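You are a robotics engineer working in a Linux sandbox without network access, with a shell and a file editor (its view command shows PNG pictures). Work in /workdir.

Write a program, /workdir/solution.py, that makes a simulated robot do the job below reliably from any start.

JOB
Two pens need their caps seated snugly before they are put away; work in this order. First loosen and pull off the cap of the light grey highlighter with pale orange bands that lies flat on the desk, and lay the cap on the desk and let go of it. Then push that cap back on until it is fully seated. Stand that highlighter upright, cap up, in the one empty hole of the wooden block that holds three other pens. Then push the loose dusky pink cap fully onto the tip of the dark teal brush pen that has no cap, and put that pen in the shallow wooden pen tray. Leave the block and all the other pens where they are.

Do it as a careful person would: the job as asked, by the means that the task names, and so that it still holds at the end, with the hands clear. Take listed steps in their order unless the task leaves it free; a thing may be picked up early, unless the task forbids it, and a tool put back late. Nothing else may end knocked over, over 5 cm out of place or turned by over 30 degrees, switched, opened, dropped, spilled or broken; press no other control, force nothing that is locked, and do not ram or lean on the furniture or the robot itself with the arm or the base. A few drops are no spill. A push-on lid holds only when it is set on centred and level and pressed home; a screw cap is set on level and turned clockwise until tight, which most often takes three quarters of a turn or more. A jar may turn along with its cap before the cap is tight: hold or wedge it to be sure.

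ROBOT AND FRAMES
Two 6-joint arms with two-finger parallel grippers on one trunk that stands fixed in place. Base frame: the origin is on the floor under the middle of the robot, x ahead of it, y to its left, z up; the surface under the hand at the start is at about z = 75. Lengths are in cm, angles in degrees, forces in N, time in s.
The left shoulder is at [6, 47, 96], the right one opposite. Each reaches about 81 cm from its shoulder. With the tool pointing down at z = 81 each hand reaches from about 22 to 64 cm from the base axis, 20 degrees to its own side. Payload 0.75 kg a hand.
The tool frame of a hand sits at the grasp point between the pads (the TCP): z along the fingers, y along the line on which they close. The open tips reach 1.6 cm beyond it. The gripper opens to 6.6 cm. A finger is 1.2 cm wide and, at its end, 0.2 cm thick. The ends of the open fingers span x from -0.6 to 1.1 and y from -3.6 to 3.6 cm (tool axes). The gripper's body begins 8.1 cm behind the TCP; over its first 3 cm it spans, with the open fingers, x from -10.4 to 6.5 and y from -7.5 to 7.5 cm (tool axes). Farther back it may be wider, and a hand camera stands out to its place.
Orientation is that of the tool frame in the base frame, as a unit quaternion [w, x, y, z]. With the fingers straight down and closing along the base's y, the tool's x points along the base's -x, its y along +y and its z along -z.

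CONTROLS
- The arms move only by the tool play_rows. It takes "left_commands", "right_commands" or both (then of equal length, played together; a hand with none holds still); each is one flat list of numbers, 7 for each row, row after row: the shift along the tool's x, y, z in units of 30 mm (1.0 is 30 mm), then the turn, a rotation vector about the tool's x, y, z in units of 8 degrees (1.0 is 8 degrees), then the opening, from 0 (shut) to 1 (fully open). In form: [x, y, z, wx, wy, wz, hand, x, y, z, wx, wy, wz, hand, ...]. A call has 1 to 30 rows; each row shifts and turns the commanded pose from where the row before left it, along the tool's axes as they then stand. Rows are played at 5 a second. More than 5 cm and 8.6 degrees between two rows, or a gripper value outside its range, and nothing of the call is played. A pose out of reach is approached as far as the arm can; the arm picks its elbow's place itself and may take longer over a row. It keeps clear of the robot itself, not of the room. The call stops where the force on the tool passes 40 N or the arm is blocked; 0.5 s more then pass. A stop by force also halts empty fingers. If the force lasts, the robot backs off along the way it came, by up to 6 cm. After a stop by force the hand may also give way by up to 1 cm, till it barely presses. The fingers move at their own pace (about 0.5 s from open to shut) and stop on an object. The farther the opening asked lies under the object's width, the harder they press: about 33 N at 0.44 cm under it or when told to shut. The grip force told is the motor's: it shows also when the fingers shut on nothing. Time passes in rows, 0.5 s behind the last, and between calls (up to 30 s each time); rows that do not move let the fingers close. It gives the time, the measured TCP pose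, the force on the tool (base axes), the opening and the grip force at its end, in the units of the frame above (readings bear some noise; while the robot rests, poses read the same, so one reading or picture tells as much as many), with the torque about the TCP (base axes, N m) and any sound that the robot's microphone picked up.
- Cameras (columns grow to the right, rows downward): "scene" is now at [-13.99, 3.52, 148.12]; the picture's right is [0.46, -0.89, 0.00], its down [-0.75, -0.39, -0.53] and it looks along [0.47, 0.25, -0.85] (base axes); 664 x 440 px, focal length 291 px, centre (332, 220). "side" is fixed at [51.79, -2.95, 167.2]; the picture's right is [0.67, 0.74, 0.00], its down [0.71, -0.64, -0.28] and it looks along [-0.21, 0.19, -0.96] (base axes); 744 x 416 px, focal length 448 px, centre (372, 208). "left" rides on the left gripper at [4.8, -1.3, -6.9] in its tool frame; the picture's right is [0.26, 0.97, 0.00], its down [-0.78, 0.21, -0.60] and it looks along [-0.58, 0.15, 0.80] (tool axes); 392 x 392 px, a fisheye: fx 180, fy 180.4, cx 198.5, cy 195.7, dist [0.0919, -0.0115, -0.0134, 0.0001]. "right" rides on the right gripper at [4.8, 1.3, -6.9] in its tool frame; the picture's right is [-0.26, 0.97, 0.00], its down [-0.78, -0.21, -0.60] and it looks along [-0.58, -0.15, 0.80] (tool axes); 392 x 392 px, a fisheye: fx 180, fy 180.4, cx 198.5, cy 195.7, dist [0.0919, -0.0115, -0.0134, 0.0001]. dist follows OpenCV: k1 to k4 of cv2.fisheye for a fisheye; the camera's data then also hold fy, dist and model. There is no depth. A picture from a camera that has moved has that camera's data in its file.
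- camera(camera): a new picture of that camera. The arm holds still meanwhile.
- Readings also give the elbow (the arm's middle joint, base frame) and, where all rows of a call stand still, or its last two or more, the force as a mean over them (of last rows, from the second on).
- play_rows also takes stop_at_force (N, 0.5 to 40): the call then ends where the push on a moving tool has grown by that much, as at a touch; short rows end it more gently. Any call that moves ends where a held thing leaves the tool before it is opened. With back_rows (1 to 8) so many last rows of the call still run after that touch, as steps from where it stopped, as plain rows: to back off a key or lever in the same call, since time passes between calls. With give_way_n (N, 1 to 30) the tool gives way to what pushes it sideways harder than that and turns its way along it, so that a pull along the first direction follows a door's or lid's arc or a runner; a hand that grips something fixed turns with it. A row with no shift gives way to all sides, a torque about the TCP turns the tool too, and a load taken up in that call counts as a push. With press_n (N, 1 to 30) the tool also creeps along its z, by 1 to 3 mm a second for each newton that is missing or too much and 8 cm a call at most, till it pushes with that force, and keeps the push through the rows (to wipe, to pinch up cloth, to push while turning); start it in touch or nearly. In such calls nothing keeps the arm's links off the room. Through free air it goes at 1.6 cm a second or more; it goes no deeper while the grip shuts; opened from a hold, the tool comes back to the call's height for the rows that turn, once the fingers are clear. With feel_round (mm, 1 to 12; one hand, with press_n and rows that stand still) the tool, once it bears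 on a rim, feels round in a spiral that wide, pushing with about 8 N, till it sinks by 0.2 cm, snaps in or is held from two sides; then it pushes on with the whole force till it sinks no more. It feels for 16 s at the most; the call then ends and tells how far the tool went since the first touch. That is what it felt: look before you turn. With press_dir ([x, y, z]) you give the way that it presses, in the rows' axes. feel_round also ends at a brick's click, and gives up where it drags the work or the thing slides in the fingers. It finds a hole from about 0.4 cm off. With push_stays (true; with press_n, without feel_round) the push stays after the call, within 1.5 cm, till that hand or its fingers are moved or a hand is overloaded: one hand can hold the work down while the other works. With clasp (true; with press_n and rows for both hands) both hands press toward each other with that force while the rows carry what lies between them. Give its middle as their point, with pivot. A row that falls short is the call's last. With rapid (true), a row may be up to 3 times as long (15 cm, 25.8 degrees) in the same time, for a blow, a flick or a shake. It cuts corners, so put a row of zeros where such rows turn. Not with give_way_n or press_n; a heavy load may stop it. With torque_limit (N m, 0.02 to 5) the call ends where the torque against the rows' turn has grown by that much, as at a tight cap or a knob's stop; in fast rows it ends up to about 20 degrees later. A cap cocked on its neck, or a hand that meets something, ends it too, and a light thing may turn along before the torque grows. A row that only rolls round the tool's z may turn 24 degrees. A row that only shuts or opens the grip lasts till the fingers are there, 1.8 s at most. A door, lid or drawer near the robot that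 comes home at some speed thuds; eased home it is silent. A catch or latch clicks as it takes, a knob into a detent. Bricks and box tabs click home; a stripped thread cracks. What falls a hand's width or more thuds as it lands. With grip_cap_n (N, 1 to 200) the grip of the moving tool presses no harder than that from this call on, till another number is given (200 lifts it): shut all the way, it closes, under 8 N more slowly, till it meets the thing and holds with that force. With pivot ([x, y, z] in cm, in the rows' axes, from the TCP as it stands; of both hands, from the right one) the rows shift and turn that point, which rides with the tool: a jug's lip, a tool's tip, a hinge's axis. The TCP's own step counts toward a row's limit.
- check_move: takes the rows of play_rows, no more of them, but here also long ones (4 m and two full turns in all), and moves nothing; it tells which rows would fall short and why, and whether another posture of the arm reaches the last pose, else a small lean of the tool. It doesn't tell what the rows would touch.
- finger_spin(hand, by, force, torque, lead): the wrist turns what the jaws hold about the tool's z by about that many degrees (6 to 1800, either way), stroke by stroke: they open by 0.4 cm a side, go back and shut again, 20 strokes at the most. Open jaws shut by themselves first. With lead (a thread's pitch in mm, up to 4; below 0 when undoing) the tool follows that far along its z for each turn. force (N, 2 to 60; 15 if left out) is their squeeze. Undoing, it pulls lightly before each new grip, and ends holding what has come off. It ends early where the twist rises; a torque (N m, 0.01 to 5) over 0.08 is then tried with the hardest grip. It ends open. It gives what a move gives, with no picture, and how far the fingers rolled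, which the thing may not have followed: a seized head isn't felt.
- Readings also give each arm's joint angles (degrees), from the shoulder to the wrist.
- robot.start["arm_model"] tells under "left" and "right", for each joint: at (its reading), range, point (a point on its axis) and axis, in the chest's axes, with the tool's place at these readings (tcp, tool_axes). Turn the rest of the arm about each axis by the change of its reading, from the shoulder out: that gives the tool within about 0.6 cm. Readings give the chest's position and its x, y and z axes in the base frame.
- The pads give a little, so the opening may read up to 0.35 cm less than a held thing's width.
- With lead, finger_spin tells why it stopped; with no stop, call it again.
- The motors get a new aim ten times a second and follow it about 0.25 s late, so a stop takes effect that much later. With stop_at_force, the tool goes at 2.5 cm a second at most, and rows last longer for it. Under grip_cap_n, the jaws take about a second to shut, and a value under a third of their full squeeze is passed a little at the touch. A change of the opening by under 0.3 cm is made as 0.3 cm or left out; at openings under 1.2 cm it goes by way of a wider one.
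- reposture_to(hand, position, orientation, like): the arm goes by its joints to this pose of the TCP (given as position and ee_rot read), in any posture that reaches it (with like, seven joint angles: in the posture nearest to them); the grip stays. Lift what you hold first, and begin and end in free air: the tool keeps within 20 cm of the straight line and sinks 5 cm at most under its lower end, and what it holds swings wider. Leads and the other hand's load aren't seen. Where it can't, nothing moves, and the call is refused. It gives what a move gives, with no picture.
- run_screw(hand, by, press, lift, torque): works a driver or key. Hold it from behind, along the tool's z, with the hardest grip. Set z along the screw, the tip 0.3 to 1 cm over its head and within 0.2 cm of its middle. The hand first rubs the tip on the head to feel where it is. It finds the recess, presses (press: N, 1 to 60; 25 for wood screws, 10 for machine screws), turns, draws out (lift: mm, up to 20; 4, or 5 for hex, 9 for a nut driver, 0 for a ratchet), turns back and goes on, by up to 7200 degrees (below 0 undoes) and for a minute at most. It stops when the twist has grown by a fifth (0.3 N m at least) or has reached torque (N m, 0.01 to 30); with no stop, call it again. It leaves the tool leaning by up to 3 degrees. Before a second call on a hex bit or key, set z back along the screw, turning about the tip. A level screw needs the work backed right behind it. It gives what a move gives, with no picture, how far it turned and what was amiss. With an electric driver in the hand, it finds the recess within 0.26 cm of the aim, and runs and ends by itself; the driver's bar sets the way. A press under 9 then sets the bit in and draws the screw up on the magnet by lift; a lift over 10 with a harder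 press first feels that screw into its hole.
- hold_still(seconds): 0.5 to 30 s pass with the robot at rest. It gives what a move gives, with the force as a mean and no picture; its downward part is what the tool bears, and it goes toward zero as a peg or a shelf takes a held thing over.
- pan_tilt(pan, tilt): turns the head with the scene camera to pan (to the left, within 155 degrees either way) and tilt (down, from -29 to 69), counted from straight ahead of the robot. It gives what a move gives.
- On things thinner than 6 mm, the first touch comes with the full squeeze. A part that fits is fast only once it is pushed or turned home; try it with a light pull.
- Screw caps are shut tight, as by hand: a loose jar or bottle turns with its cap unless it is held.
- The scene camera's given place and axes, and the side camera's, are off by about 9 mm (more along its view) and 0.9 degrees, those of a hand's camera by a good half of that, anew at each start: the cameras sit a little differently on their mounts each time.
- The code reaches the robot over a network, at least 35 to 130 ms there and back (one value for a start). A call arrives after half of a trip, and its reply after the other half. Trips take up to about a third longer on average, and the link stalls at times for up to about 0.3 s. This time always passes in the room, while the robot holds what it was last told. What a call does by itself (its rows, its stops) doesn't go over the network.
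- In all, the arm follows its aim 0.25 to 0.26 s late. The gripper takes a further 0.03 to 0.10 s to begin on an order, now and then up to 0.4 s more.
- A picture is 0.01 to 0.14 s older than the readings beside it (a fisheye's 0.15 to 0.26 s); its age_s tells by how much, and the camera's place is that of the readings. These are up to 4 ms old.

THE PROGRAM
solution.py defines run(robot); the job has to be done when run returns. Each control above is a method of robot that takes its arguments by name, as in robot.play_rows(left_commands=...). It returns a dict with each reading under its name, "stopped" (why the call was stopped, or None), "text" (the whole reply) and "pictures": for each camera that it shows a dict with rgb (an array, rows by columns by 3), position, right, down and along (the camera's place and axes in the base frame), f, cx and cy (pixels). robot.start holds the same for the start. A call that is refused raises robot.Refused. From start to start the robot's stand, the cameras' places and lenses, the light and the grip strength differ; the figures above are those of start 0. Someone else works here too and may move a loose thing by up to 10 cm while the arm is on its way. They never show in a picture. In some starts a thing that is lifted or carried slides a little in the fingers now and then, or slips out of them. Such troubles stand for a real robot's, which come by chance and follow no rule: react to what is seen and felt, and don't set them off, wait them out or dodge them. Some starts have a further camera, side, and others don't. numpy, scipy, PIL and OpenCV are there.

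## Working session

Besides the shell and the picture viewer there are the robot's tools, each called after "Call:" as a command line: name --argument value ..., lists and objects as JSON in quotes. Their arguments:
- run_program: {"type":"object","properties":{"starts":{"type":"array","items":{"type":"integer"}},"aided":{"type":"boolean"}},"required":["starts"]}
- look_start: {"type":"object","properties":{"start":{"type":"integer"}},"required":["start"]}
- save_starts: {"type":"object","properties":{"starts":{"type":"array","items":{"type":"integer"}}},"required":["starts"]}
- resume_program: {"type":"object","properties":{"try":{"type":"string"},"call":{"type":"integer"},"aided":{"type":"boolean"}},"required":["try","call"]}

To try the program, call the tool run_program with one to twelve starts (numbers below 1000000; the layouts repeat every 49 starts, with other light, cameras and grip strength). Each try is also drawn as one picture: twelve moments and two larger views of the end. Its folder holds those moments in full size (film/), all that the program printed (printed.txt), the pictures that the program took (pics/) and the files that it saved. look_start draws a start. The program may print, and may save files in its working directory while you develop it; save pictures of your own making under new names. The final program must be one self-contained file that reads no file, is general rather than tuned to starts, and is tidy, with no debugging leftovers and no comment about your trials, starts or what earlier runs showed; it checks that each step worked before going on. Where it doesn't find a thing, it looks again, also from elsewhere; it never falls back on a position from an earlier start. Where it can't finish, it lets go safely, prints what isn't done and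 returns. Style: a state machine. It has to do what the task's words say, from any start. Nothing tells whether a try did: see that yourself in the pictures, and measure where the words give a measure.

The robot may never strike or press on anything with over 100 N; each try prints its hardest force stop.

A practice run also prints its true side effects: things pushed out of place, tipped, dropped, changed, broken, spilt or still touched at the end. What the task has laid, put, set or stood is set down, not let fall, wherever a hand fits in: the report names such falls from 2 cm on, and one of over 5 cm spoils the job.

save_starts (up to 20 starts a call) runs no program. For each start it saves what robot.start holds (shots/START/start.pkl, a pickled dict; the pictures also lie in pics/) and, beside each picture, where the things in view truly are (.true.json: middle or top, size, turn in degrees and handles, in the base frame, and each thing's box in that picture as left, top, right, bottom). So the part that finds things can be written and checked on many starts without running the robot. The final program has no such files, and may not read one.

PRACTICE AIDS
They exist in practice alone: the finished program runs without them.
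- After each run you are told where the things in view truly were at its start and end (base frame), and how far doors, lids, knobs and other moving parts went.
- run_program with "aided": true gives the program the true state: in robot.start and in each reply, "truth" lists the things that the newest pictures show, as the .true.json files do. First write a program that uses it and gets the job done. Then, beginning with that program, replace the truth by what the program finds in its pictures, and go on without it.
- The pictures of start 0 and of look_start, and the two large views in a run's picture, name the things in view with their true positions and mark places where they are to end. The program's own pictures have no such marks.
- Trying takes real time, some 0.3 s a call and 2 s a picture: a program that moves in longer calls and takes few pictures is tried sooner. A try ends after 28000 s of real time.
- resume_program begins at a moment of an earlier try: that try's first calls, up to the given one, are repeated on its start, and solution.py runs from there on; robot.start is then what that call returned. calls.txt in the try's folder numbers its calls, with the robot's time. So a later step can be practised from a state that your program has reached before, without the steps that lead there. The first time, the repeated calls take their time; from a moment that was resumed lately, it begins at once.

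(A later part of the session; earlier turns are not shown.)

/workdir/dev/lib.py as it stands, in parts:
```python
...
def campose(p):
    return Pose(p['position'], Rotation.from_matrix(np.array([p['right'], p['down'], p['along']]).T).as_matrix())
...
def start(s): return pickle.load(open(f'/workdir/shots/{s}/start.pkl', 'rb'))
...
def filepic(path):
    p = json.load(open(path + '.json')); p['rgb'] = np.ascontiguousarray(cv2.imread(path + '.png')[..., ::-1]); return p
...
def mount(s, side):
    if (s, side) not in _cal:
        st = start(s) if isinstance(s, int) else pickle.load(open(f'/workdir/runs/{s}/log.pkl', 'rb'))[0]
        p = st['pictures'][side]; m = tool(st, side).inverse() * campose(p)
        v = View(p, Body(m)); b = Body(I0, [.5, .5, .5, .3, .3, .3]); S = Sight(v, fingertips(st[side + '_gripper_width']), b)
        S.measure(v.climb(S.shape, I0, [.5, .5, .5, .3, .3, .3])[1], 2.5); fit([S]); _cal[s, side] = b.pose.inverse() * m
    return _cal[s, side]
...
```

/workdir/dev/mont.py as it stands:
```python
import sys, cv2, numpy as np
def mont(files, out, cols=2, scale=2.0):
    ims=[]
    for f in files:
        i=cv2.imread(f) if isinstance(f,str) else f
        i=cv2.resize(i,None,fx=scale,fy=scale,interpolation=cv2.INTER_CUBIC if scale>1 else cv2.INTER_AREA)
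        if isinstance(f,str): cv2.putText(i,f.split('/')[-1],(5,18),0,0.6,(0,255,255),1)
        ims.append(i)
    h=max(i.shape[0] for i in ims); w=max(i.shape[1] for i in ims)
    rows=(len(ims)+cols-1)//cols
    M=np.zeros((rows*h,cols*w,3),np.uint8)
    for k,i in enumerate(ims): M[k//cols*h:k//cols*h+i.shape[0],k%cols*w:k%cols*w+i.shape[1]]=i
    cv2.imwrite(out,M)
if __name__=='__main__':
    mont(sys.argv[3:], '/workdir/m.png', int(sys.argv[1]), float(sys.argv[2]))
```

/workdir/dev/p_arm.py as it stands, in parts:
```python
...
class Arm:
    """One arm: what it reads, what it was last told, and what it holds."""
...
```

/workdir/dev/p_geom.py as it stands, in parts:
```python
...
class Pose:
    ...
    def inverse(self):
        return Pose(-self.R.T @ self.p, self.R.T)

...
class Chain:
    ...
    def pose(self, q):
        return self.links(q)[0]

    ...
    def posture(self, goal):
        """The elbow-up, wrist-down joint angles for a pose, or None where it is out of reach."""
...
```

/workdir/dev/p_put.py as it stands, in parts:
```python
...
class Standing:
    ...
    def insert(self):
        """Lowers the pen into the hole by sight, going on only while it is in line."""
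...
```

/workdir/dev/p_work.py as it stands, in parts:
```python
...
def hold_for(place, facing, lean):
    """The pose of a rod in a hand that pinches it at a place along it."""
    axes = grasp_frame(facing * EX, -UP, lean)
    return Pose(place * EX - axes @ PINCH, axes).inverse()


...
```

View /workdir/m.png

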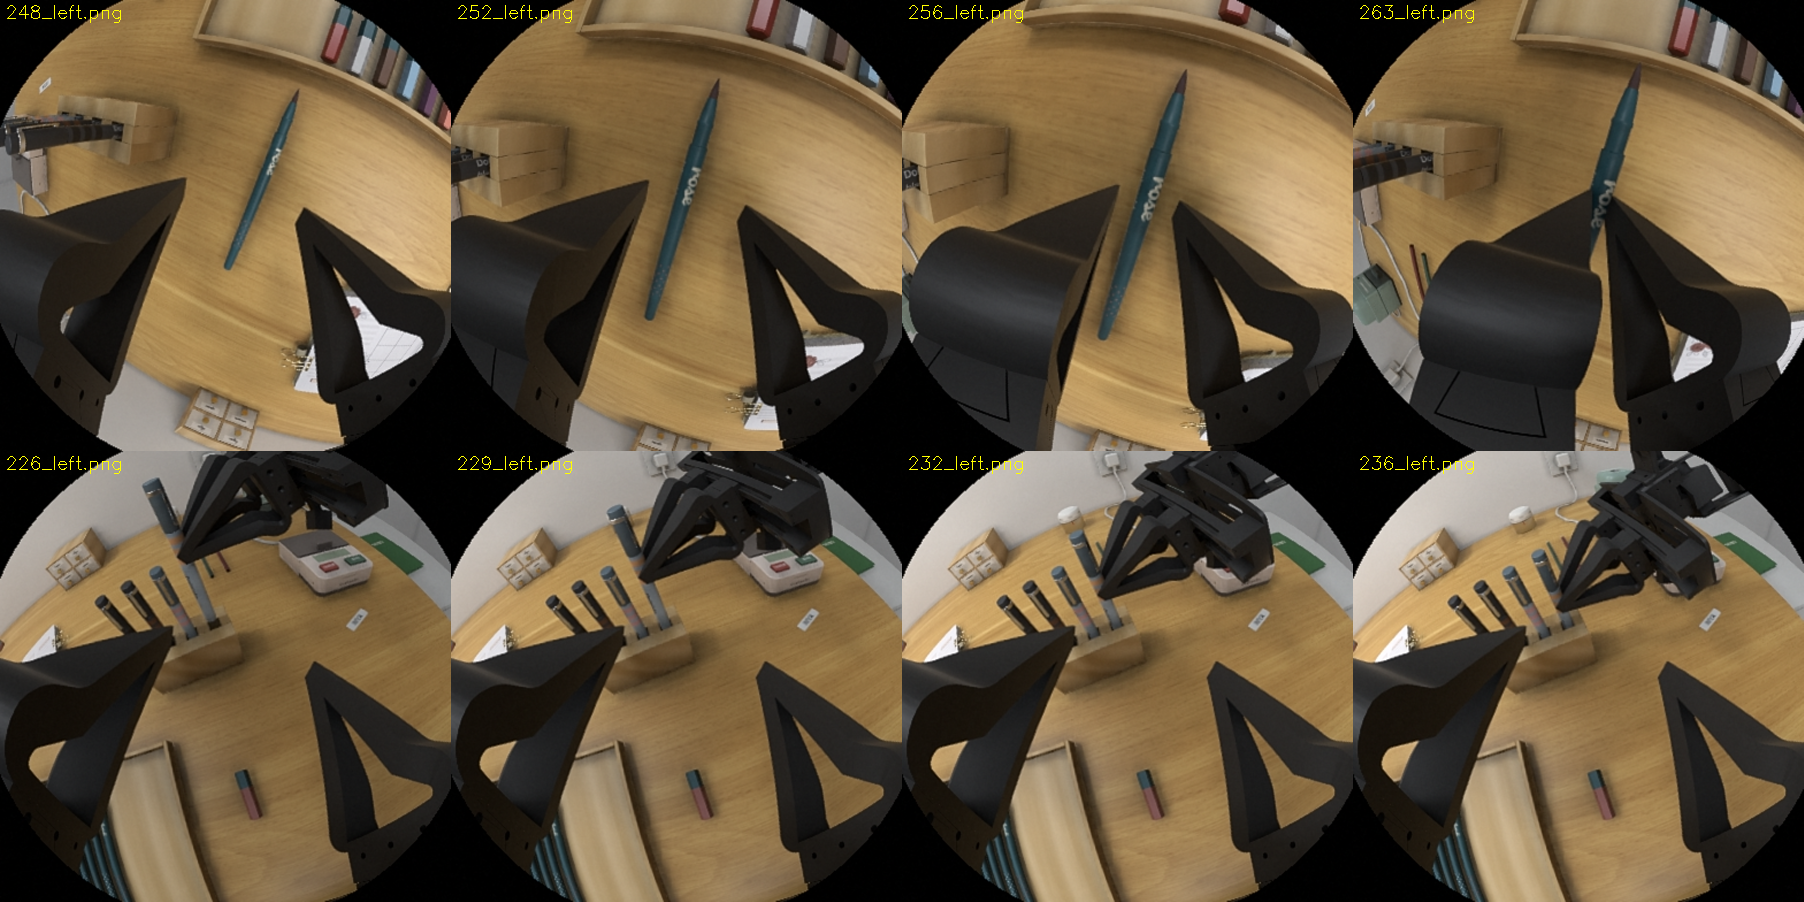

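```bash
cd /workdir/runs; grep -E "^==|l w [0-9.]+ .*hold" 032_start255/log.txt | sed -n '/cap_brush/,/put_in/p' | cut -c1-170 | head -14; ls 032_start255/pics/*left.png | xargs -n1 basename | tr '\n' ' '
cat > /tmp/z.py <<'E'
import sys,cv2,numpy as np
sys.path.insert(0,'/workdir/dev')
from mont import mont
ims=[]
for f in sys.argv[1:]:
    i=cv2.imread(f)[90:250,140:290]; i=(255*(i/255.)**0.6).astype(np.uint8); i=cv2.resize(i,None,fx=3,fy=3,interpolation=cv2.INTER_CUBIC); cv2.putText(i,f.replace('/pics','')[-28:],(5,18),0,0.6,(0,255,255),1); ims.append(i)
mont(ims,'/workdir/m.png',4,1.0)
E
python /tmp/z.py 031_start255/pics/{263,293,308,321}_left.png 031_start1480/pics/{307,334,344,353}_left.png 031_start1480/pics/{409,415,461,473}_left.png
```

```text
== cap_brush call 209 t 417.8 cpu 31
      l w 0.88 bias [-0.27 -0.78 -0.24] [ 2.17 -1.62 -0.98] hold at -2.37 y -0.05 deep 0.19 lean 9.5 yaw -0.1 true [53.9, 12.9, 80.1] y-90.0 t90
      l w 0.9 bias [-0.13  0.29 -0.32] [-0.02  0.22 -0.33] hold at -2.35 y -0.05 deep 0.19 lean 11.0 yaw 0.2 true [36.3, -2.7, 83.2] y-8.0 t89
      l w 0.9 bias [-0.02  0.13 -0.23] [ 0.09  0.1  -0.53] hold at -2.34 y -0.04 deep 0.18 lean 11.1 yaw 0.4 true [36.3, -2.8, 83.2] y-9.0 t89
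      l w 0.9 bias [-0.02  0.1  -0.22] [ 0.12 -0.04 -0.52] hold at -2.35 y -0.04 deep 0.18 lean 11.2 yaw 0.4 true [36.3, -2.8, 83.3] y-9.0 t89
      l w 0.9 bias [-0.04  0.09 -0.24] [ 0.13 -0.03 -0.55] hold at -2.36 y -0.04 deep 0.18 lean 11.3 yaw 0.6 true [36.3, -2.8, 83.3] y-9.0 t89
      l w 0.9 bias [-0.01  0.13 -0.2 ] [ 0.01 -0.08 -0.39] hold at -2.49 y -0.04 deep 0.20 lean 10.3 yaw 0.4 true [36.3, -2.8, 83.3] y-9.0 t89
      l w 0.9 bias [-0.    0.18 -0.17] [-0.02 -0.07 -0.43] hold at -2.50 y -0.02 deep 0.14 lean 10.5 yaw -0.3 true [36.3, -2.8, 83.3] y-9.0 t89
      l w 0.9 bias [-0.04  0.15 -0.26] [-0.09  1.47 -0.65] hold at -2.51 y -0.00 deep 0.15 lean 13.2 yaw -0.3 true [36.3, -2.8, 83.3] y-9.0 t89
      l w 0.9 bias [-0.04  0.16 -0.27] [-0.11  1.88 -0.64] hold at -2.51 y 0.00 deep 0.15 lean 14.0 yaw -0.2 true [36.3, -2.8, 83.3] y-9.0 t89
      l w 0.88 bias [-0.06  0.14 -0.27] [-0.08  1.82 -1.  ] hold at -2.53 y -0.04 deep 0.19 lean 15.2 yaw -0.0 true [36.2, -3.0, 83.3] y-8.0 t89
== put_in_tray call 297 t 580.3 cpu 37
000_left.png 003_left.png 047_left.png 053_left.png 059_left.png 062_left.png 076_left.png 096_left.png 099_left.png 102_left.png 105_left.png 113_left.png 124_left.png 128_left.png 133_left.png 139_left.png 144_left.png 148_left.png 153_left.png 161_left.png 208_left.png 211_left.png 216_left.png 220_left.png 223_left.png 226_left.png 229_left.png 232_left.png 236_left.png 241_left.png 251_left.png 255_left.png 260_left.png 267_left.png 296_left.png 301_left.png 306_left.png 309_left.png 314_left.png 318_left.png 323_left.png 328_left.png 336_left.png 346_left.png 349_left.png 351_left.png 361_left.png 368_left.png 369_left.png 
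```

View /workdir/m.png

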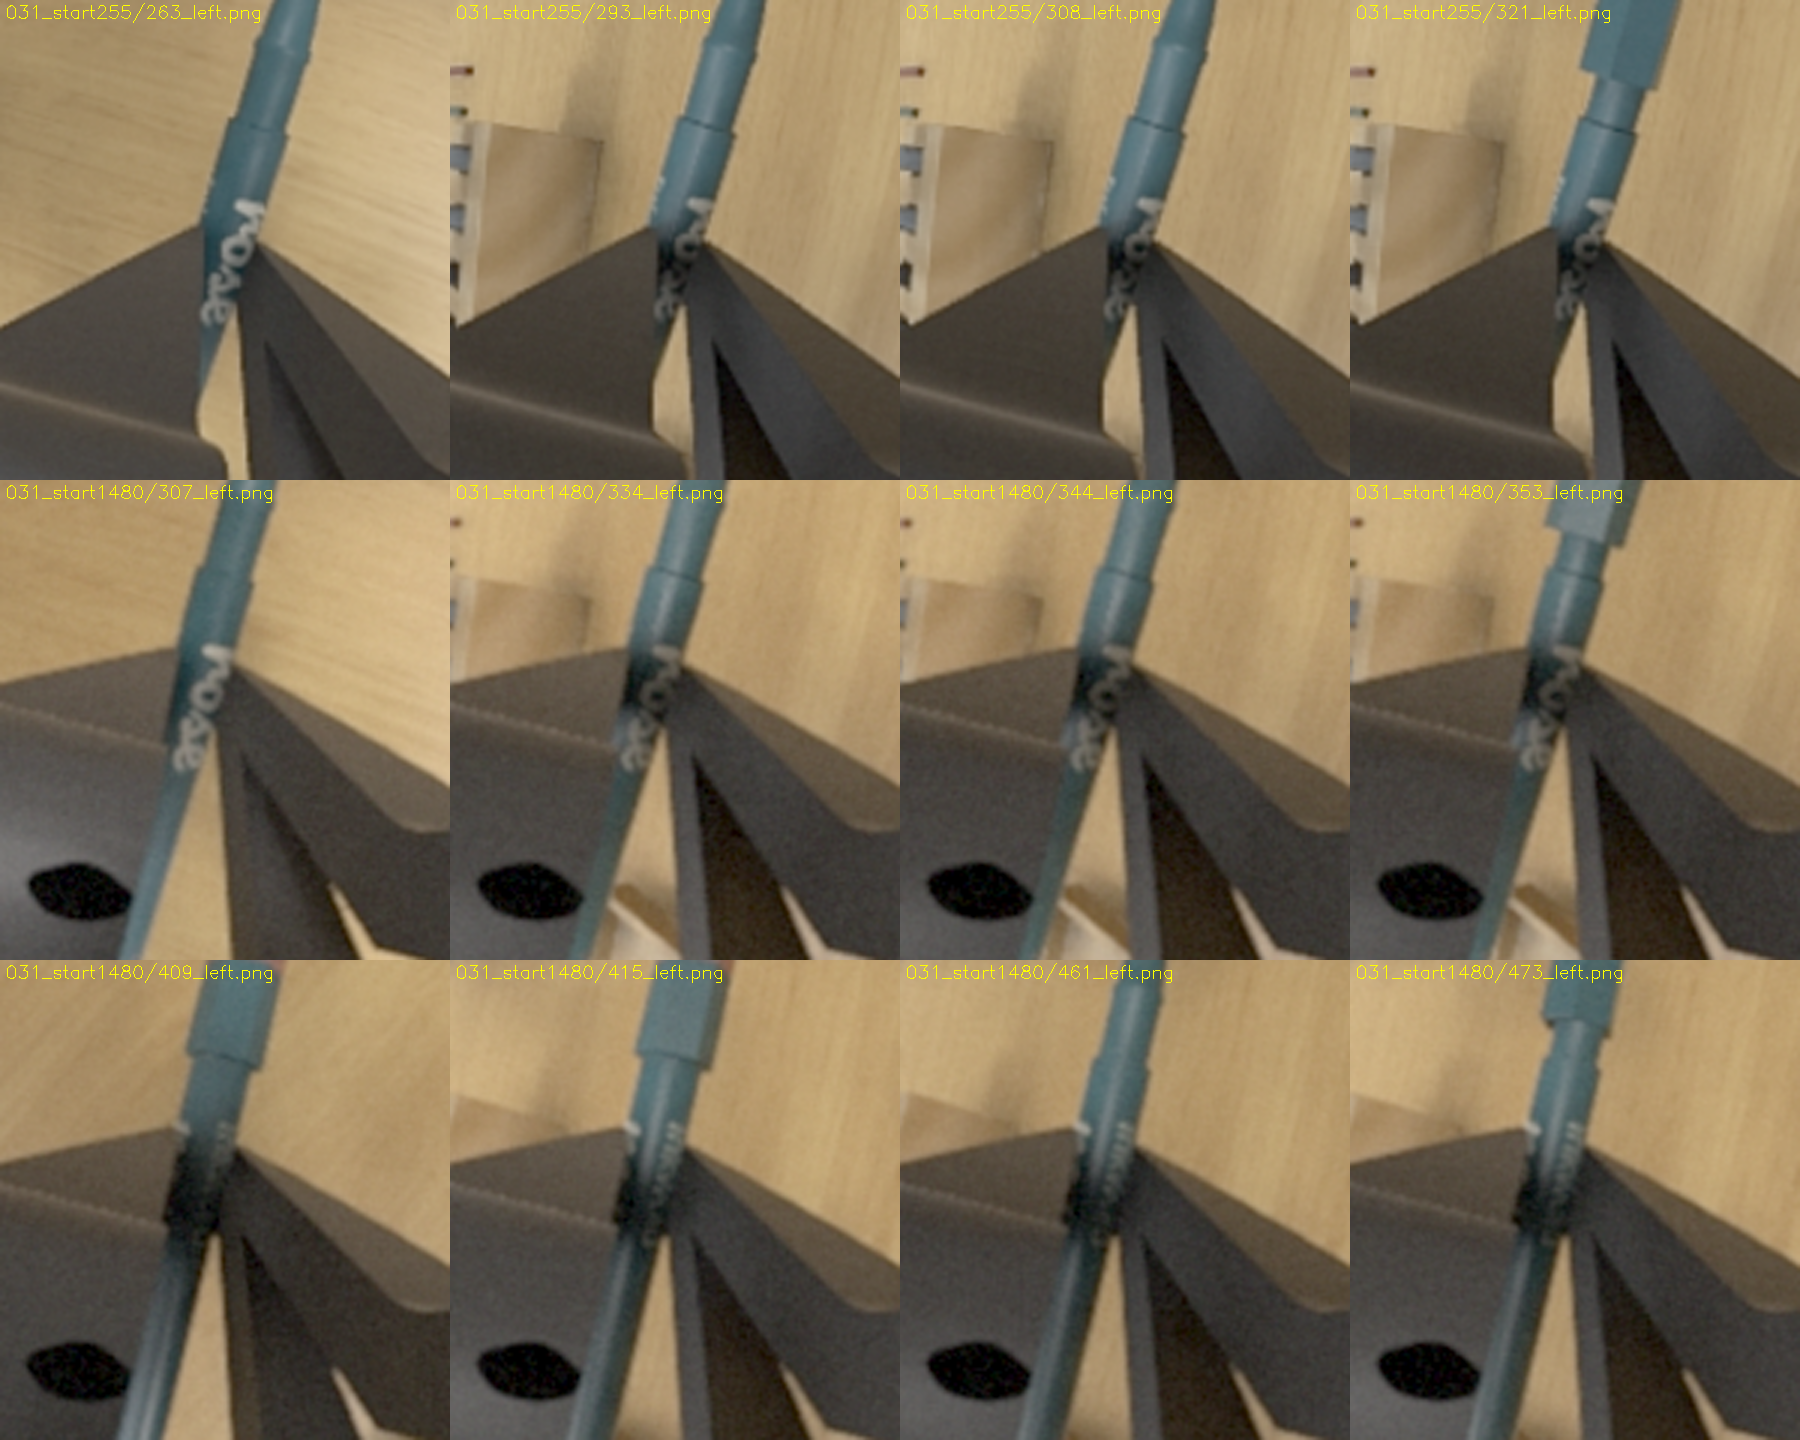

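```bash
cd /workdir/runs; grep -n reposture 031_start1480/calls.txt; sed -n 290,330p 031_start1480/calls.txt | tr '\n' ';'; echo; ls 031_start255/film 031_start1480/film; grep -E "^==|MISFIT|!!|move" 032_start255/log.txt | sed -n '/cap_brush/,/put_in/p' | cut -c1-150 | tail -16; sed -n 270,297p 032_start255/calls.txt | tr '\n' ';'
```

```text
90:90 201.0 s reposture_to
91:91 201.8 s reposture_to
290 645.4 s camera;291 645.5 s camera;292 648.8 s play_rows;293 650.6 s play_rows;294 652.5 s play_rows;295 652.5 s camera;296 652.7 s camera;297 655.8 s play_rows;298 657.6 s play_rows;299 659.4 s play_rows;300 659.5 s camera;301 659.6 s camera;302 662.4 s play_rows;303 664.2 s play_rows;304 666.0 s play_rows;305 666.1 s camera;306 666.2 s camera;307 669.3 s play_rows;308 669.4 s camera;309 669.5 s camera;310 670.9 s play_rows;311 671.9 s play_rows;312 672.9 s play_rows;313 673.9 s play_rows;314 674.9 s play_rows;315 676.4 s play_rows;316 677.7 s hold_still;317 679.3 s play_rows;318 682.1 s play_rows;319 688.7 s play_rows;320 695.3 s play_rows;321 696.1 s play_rows;322 699.8 s play_rows;323 702.0 s play_rows;324 704.0 s play_rows;325 706.2 s play_rows;326 708.2 s play_rows;327 710.4 s play_rows;328 712.4 s play_rows;329 714.9 s play_rows;330 715.7 s play_rows;
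031_start1480/film:
00_0s.png
01_41s.png
02_86s.png
03_128s.png
04_189s.png
05_256s.png
06_357s.png
07_495s.png
08_662s.png
09_750s.png
10_885s.png
11_974s.png

031_start255/film:
00_0s.png
01_34s.png
02_74s.png
03_114s.png
04_171s.png
05_243s.png
06_338s.png
07_463s.png
08_624s.png
09_715s.png
10_796s.png
11_870s.png
   move 263 r err [-0.03  0.02 -0.11] 0.3deg at [ 34.82 -15.05  84.07]
  MISFIT [4.52 0.15 0.74 1.  ] true gap 4.47
   move 266 r err [0.03 0.07 0.01] 0.3deg at [ 34.91 -15.02  84.18]
  MISFIT [4.52 0.03 0.23 1.  ] true gap 4.35
   move 271 r err [-0.14 -0.13 -0.02] 0.1deg at [ 34.96 -13.78  84.2 ]
  MISFIT [3.05 0.1  1.53 1.  ] true gap 3.06
   move 274 r err [-0.06 -0.04 -0.04] 0.2deg at [ 35.14 -12.61  84.19]
  MISFIT [1.88 0.1  0.38 1.  ] true gap 1.94
   move 279 r err [-0.08 -0.03 -0.01] 0.2deg at [ 35.34 -11.42  84.3 ]
  MISFIT [0.76 0.05 1.55 1.  ] true gap 0.72
   move 284 r err [-0.03 -0.07 -0.05] 0.1deg at [ 35.51 -10.9   84.28]
  MISFIT [0.18 0.02 0.12 1.  ] true gap 0.11
  !! 290 play_rows None ['heard: snap']
  MISFIT [-0.15  0.07  1.13  1.  ] true gap 0.11
   move 297 r err [-0.12  0.03  0.02] 0.4deg at [ 37.85 -13.78  89.54]
== put_in_tray call 297 t 580.3 cpu 37
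270 550.8 s play_rows;271 552.5 s play_rows;272 552.6 s camera;273 552.6 s camera;274 555.4 s play_rows;275 555.5 s camera;276 555.5 s camera;277 558.5 s play_rows;278 560.2 s play_rows;279 562.0 s play_rows;280 562.0 s camera;281 562.0 s camera;282 564.6 s play_rows;283 566.3 s play_rows;284 568.1 s play_rows;285 568.1 s camera;286 568.2 s camera;287 569.5 s play_rows;288 570.5 s play_rows;289 571.5 s play_rows;290 572.4 s play_rows;291 573.6 s play_rows;292 574.5 s play_rows;293 574.6 s camera;294 574.6 s camera;295 576.0 s play_rows;296 577.5 s play_rows;297 580.3 s play_rows;
```

View /workdir/runs/031_start255/film.png

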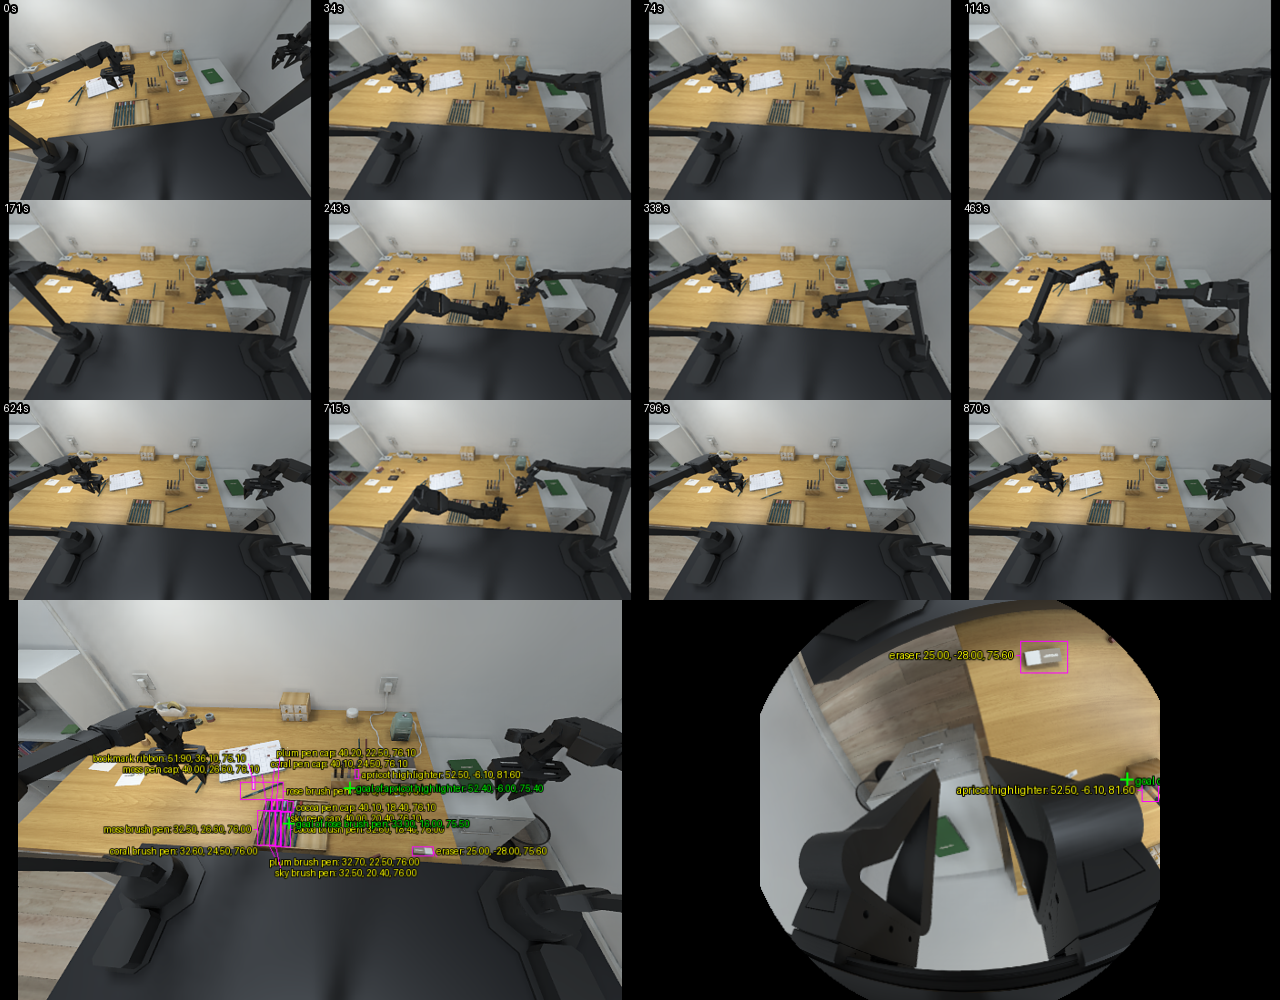

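```bash
cd /workdir/runs; grep -l "slipped" */printed.txt | tr '\n' ' '; echo; grep -H -E "left the|leaves|slipped|thud" */log.txt | cut -c1-220 | head -50; ls -d 0* | wc -l
```

```text
022_start1037/printed.txt 023_start23/printed.txt 028_start3/printed.txt 028_start4/printed.txt 028_start5/printed.txt 028_start7/printed.txt 029_start4/printed.txt 029_start9/printed.txt 031_start1480/printed.txt 031_start255/printed.txt 
022_start1037/log.txt:  !! 236 play_rows stopped in row 8 (right hand): the held thing left the tool; the commanded pose is now the measured one []
022_start1037/log.txt:  TROUBLE 236 the pink cap slipped out of the fingers
023_start23/log.txt:  !! 292 play_rows stopped in row 9 (right hand): the held thing left the tool; the commanded pose is now the measured one []
023_start23/log.txt:  TROUBLE 292 the pink cap slipped out of the fingers
028_start3/log.txt:  !! 28 play_rows None ['heard: thud']
028_start3/log.txt:  TROUBLE 29 the highlighter slipped out of the fingers
028_start3/log.txt:  TROUBLE 93 the highlighter's cap slipped out of the fingers
028_start4/log.txt:  !! 91 play_rows None ['heard: thud']
028_start4/log.txt:  TROUBLE 92 the highlighter slipped out of the fingers
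028_start5/log.txt:  TROUBLE 192 the highlighter slipped out of the fingers
028_start7/log.txt:  TROUBLE 95 the highlighter's cap slipped out of the fingers
028_start7/log.txt:  !! 389 play_rows None ['heard: thud']
028_start7/log.txt:  TROUBLE 390 the pink cap slipped out of the fingers
029_start4/log.txt:  !! 90 play_rows None ['heard: thud, thud']
029_start4/log.txt:  TROUBLE 91 the highlighter slipped out of the fingers
029_start4/log.txt:  !! 311 play_rows None ['heard: thud']
029_start4/log.txt:  TROUBLE 312 the brush pen slipped out of the fingers
029_start9/log.txt:  TROUBLE 192 the highlighter slipped out of the fingers
105
```

```bash
cd /workdir/runs; for d in 02[5-9]* 03[02]*; do [ -f $d/log.txt ] && awk -v d=$d '/^== cap_brush/{c=1} /^== put_in/{c=0} c&&/^      l w .*hold/{n++; if(n==1)f=$0; l=$0} c&&/^      r w .*hold/{m++; if(m==1)g=$0; k=$0} END{sub(/.*l w /,"",f); sub(/bias.*hold at/,"",f); sub(/true.*/,"",f); sub(/.*l w /,"",l); sub(/bias.*hold at/,"",l); sub(/true.*/,"",l); print d, f, " -> ", l}' $d/log.txt; done
```

```text
025_start0   ->  
026_start14   ->  
026_start23   ->  
026_start26   ->  
026_start27   ->  
026_start28   ->  
026_start29   ->  
027_start14 0.9  -2.14 y -0.01 deep 0.12 lean 9.6 yaw -0.3   ->  0.9  -2.74 y 0.00 deep 0.22 lean 12.8 yaw -0.0 
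027_start23 0.89  -2.24 y -0.03 deep 0.10 lean 9.0 yaw 0.1   ->  0.89  -2.40 y -0.02 deep 0.11 lean 10.7 yaw -0.5 
027_start26 0.9  -2.34 y 0.01 deep 0.16 lean 9.0 yaw 0.5   ->  0.9  -3.10 y 0.01 deep 0.20 lean 12.6 yaw 0.5 
027_start27 0.88  -1.62 y -0.04 deep 0.16 lean 9.7 yaw 0.3   ->  0.88  -1.79 y -0.02 deep 0.18 lean 13.1 yaw -0.1 
027_start28 0.88  -2.29 y -0.01 deep 0.15 lean 8.8 yaw -0.4   ->  0.88  -2.77 y -0.01 deep 0.18 lean 10.9 yaw 0.3 
027_start30 0.89  -2.25 y 0.02 deep 0.10 lean 8.9 yaw 0.1   ->  0.89  -3.15 y 0.02 deep 0.18 lean 7.9 yaw 0.9 
028_start2 1.21  2.38 y 0.02 deep 0.12 lean 10.2 yaw 0.3   ->  0.9  -2.59 y -0.01 deep 0.13 lean 10.6 yaw -1.0 
028_start3 0.88  -1.90 y -0.00 deep 0.08 lean 19.6 yaw 0.6   ->  0.88  -2.35 y 0.00 deep 0.11 lean 21.1 yaw 0.0 
028_start4   ->  
028_start5   ->  
028_start6 0.87  -2.51 y 0.00 deep 0.13 lean 8.4 yaw -0.3   ->  0.87  -3.22 y 0.01 deep 0.20 lean 7.9 yaw 0.1 
028_start7 0.87  -2.52 y -0.00 deep 0.17 lean 7.6 yaw 0.3   ->  0.87  -2.50 y 0.01 deep 0.19 lean 29.3 yaw 1.0 
029_start4 0.9  -2.32 y -0.02 deep 0.18 lean 9.2 yaw -0.4   ->  0.9  -1.85 y 0.01 deep 0.04 lean 26.6 yaw -0.2 
029_start6 0.87  -2.22 y 0.01 deep 0.10 lean 8.4 yaw 0.1   ->  0.87  -2.86 y 0.01 deep 0.12 lean 7.9 yaw -0.3 
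029_start8 0.88  -2.53 y -0.02 deep 0.10 lean 9.4 yaw -0.5   ->  0.88  -3.32 y -0.00 deep 0.23 lean 9.8 yaw 0.3 
029_start9 0.9  -2.43 y -0.02 deep 0.10 lean 17.9 yaw 0.4   ->  0.9  -2.68 y -0.01 deep 0.17 lean 21.4 yaw 1.3 
030_start31 0.88  -2.43 y -0.06 deep 0.15 lean 9.1 yaw -0.4   ->  0.87  -2.89 y -0.03 deep 0.25 lean 10.8 yaw 0.3 
030_start32 0.89  -2.28 y -0.02 deep 0.12 lean 9.6 yaw -0.0   ->  0.89  -2.26 y -0.03 deep 0.09 lean 10.3 yaw 0.1 
030_start33 0.89  -2.12 y -0.03 deep 0.13 lean 9.6 yaw -0.5   ->  0.89  -2.27 y -0.03 deep 0.18 lean 13.4 yaw -0.1 
030_start34 0.88  -2.61 y -0.00 deep 0.12 lean 9.7 yaw -0.4   ->  0.89  -3.05 y 0.01 deep 0.17 lean 12.1 yaw 0.1 
030_start35 0.9  -2.07 y -0.01 deep 0.08 lean 9.3 yaw 0.1   ->  0.9  -2.25 y 0.00 deep 0.14 lean 12.0 yaw -0.1 
030_start36 0.88  -2.24 y -0.00 deep 0.12 lean 9.0 yaw 0.2   ->  0.88  -2.64 y 0.01 deep 0.17 lean 10.7 yaw 0.1 
030_start37 0.91  -2.24 y 0.00 deep 0.06 lean 9.8 yaw 0.6   ->  0.91  -2.67 y 0.01 deep 0.11 lean 12.4 yaw 0.5 
030_start38 0.89  -2.22 y -0.02 deep 0.07 lean 9.5 yaw -0.5   ->  0.89  -2.57 y -0.01 deep 0.16 lean 11.2 yaw -0.1 
032_start1480 0.89  -1.67 y -0.08 deep 0.22 lean 7.5 yaw -1.2   ->  0.88  -1.80 y -0.08 deep 0.22 lean 11.1 yaw 0.2 
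032_start255 0.88  -2.37 y -0.05 deep 0.19 lean 9.5 yaw -0.1   ->  0.88  -2.53 y -0.04 deep 0.19 lean 15.2 yaw -0.0 
032_start39 0.9  -2.30 y 0.01 deep 0.03 lean 10.2 yaw -0.6   ->  0.9  -2.44 y 0.01 deep 0.04 lean 10.2 yaw -0.4 
```

```bash
cd /workdir/runs; for d in 022_start1037 023_start23; do echo "### $d"; n=$(grep -n "held thing left" $d/log.txt | head -1 | cut -d: -f1); sed -n "$((n-22)),$((n+1))p" $d/log.txt | grep -v SEE | cut -c1-190; done
```

```text
### 022_start1037
  pinch pink cap right 19.5 hold at 2.80 y 0.00 deep -0.00 lean 28.0 yaw 0.0 roll 0
   move 215 r err [-0.07 -0.02  0.09] 0.3deg at [35.41  1.57 79.22]
   look 216 [0.85]
      r w 4.47 bias [-0.02 -0.69 -0.32] [ 1.9  -1.46 -0.19]
   move 218 r err [ 0.01  0.02 -0.06] 0.3deg at [35.51  1.61 76.88]
   look 219 [0.79]
      r w 2.76 bias [-0.12 -0.69 -0.33] [ 1.97 -2.81 -0.34]
   move 220 r err [-0.06 -0.06 -0.09] 0.2deg at [35.46  1.53 76.55]
   move 221 r err [-0.04  0.12  0.31] 0.3deg at [35.48  1.72 75.84]
   move 224 r err [-0.    0.1   0.26] 0.3deg at [35.43  1.5  80.56]
   look 225 [0.57]
      r w 1.17 bias [-0.12 -0.69 -0.33] [ 1.97 -2.81 -0.34] hold at 2.97 y -0.02 deep 0.09 lean 27.0 yaw -0.3 true [35.7, 1.9, 80.5] y-90.0 t91
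  meeting [36. -8. 84.] hd -90.0 el 0.0 ups [-0.87 -0.    0.5 ] [0.5  0.   0.87]
   travel 226 r to [ 35.73 -13.24  94.4 ] err [-0.08  0.35 -0.24] margin 42 [  62.   12.  102.  -33.   57. -102.]
  TROUBLE 226 the left arm cannot reach that far
  TROUBLE 226 the left arm cannot reach that far
   travel 230 l to [35.9  -5.87 84.04] err [ 0.05  0.22 -0.32] margin 23 [  76.   47.   79.  -77.   54. -150.]
   travel 233 r to [ 36.03 -17.62  84.09] err [-0.2   0.18 -0.01] margin 39 [ 27.  31.  98.  40.  71. 103.]
   look 235 [0.6, 0.66, 0.5]
      l w 0.9 bias [ 0.14 -0.74  0.09] [ 0.39 -0.82 -1.11] hold at -2.13 y -0.01 deep 0.15 lean 8.0 yaw 0.1 true [37.0, -2.9, 84.6] y-3.0 t91
      r w 1.14 bias [-0.2  -0.05  0.73] [-0.23 -1.17  0.62] hold at 2.94 y -0.02 deep 0.12 lean 26.9 yaw -0.1 true [35.5, -16.7, 83.2] y2.0 t86
  MISFIT [6.42 1.6  1.12 0.  ] true gap 6.45
  !! 236 play_rows stopped in row 8 (right hand): the held thing left the tool; the commanded pose is now the measured one []
  TROUBLE 236 the pink cap slipped out of the fingers
### 023_start23
      l w 4.51 bias [-0.34 -0.04 -0.37] [ 0.94 -1.   -0.76]
   move 268 l err [-0.07 -0.12  0.05] 0.3deg at [35.63 39.47 76.85]
   look 269 [0.9]
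      l w 2.81 bias [-0.42  0.13 -0.31] [ 0.86 -1.2  -0.8 ]
   move 270 l err [ 0.07 -0.04 -0.04] 0.3deg at [35.77 39.53 76.46]
   move 271 l err [ 0.23 -0.08  0.4 ] 0.5deg at [35.92 39.49 75.8 ]
   move 274 l err [-0.05 -0.03  0.03] 0.1deg at [35.97 39.45 80.28]
   look 275 [0.76]
      l w 0.89 bias [-0.42  0.13 -0.31] [ 0.86 -1.2  -0.8 ] hold at -2.34 y -0.03 deep 0.13 lean 26.5 yaw 0.1 true [38.1, 38.8, 80.1] y-84.0 t90
   travel 278 r to [35.27  2.51 83.64] err [-0.03  0.17  1.29] margin 27 [ 69.  43.  67. -30.  61. -99.]
   look 279 [0.87]
      r w 5.51 bias [0.28 0.42 0.11] [-1.76  0.09  0.98]
  recognised pink cap False [35.25  3.11 75.64] hd -177.6 el -0.0 true [35.6, 2.0, 75.6] y-90.0 t91
  pinch pink cap right 19.5 hold at 2.80 y 0.00 deep -0.00 lean 28.0 yaw 0.0 roll 0
   move 282 r err [0.02 0.15 0.53] 0.5deg at [34.87  3.24 79.67]
   look 283 [0.88]
      r w 4.51 bias [0.37 0.49 0.33] [-2.12 -0.03  1.52]
   move 285 r err [ 0.02 -0.08 -0.12] 0.2deg at [34.84  3.   76.82]
   look 286 [0.8]
      r w 2.81 bias [0.51 0.34 0.45] [-2.18 -0.48  1.82]
   move 288 r err [-0.02 -0.08  0.08] 0.2deg at [34.79  2.97 76.71]
   move 289 r err [0.03 0.06 1.07] 0.4deg at [34.83  3.11 76.61]
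  !! 292 play_rows stopped in row 9 (right hand): the held thing left the tool; the commanded pose is now the measured one []
  TROUBLE 292 the pink cap slipped out of the fingers
```

```bash
cd /workdir/runs/031_start255/pics; python ../../../dev/mont.py 4 1.15 348_right.png 353_right.png 360_left.png 367_left.png 375_left.png 384_left.png 385_right.png 397_left.png 398_right.png 422_left.png 431_left.png 449_left.png
```

```text
(no output)
```

View /workdir/m.png

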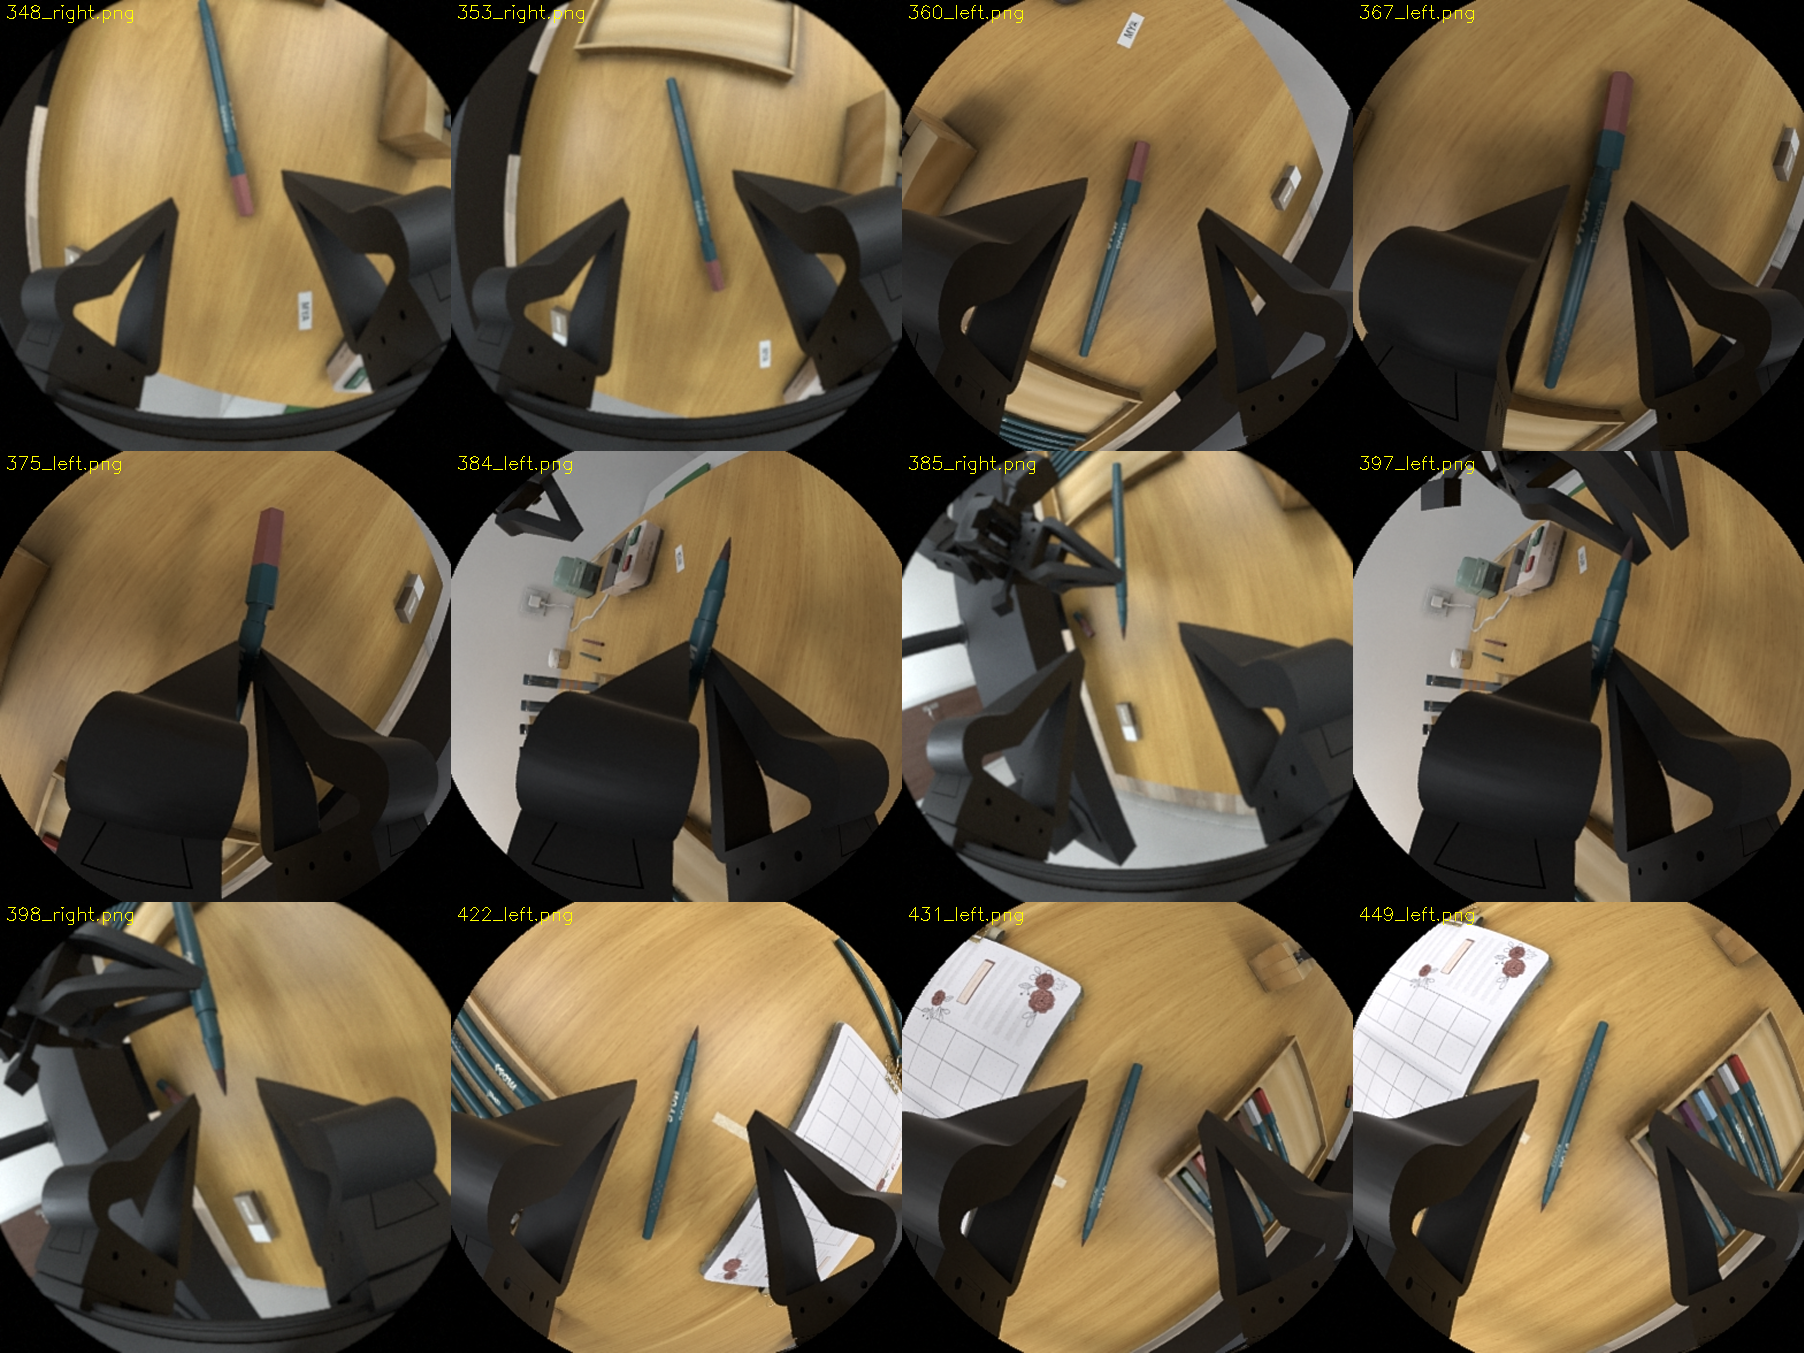

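```bash
cd /workdir/dev; export OMP_NUM_THREADS=1; cat > t20.py <<'E'
from lib import *
import glob
st = start(0)
class R: start = st
arm = Arm(st, 'left')
hold = hold_for(-2.2, 1, 28)
def hand(f): return campose(filepic(f)) * arm.mount.inverse()
a = hand('/workdir/runs/031_start255/pics/375_left'); b = hand('/workdir/runs/031_start255/pics/384_left')
for lean in (10, 20, 28):
    hold = hold_for(-2.2, 1, lean)
    print(lean, (a * hold).R[:, 0], (b * hold).R[:, 0])
qa, qb = arm.chain.posture(a), arm.chain.posture(b)
print(np.degrees(qa), np.degrees(qb))
for lean in (10, 20, 28):
    hold = hold_for(-2.2, 1, lean)
    print([round(float(np.degrees(np.arcsin((arm.chain.pose(q) * hold).R[2, 0])))) for q in np.linspace(qa, qb, 11)])
E
python t20.py; grep -n -A14 "^33[0-9] \|^32[5-9] " ../runs/031_start255/calls.txt | sed -n 1,30p | tr '\n' ';'; grep -c camera ../runs/031_start255/calls.txt
```

```text
10 [ 0.41 -0.89  0.21] [-0.35 -0.92  0.17]
20 [ 0.39 -0.92  0.04] [-0.2  -0.98  0.09]
28 [ 0.37 -0.92 -0.1 ] [-0.08 -1.    0.02]
[ 56.23  58.4   47.14  15.02  54.86 164.04] [  72.37   47.24   82.84 -105.55   33.1  -128.56]
[12, 6, -13, -33, -40, -26, 1, 29, 48, 39, 10]
[2, -4, -22, -42, -50, -34, -6, 21, 38, 31, 5]
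[-6, -12, -29, -50, -58, -39, -12, 14, 30, 24, 1]
325:325 672.5 s play_rows;326:326 673.6 s play_rows;327:327 675.1 s play_rows;328:328 678.1 s play_rows;329:329 678.1 s camera;330:330 686.7 s play_rows;331:331 693.2 s play_rows;332:332 699.8 s play_rows;333:333 706.4 s play_rows;334:334 708.3 s play_rows;335:335 709.8 s play_rows;336:336 715.2 s play_rows;337:337 715.2 s camera;338:338 715.3 s camera;339:339 717.1 s play_rows;340-340 719.9 s play_rows;341-341 721.7 s play_rows;342-342 721.7 s camera;343-343 721.8 s camera;344-344 723.6 s play_rows;345-345 726.4 s play_rows;346-346 728.1 s play_rows;347-347 728.1 s camera;348-348 728.2 s camera;349-349 731.2 s play_rows;350-350 731.3 s camera;351-351 731.3 s camera;352-352 733.2 s play_rows;353-353 734.9 s play_rows;103
```

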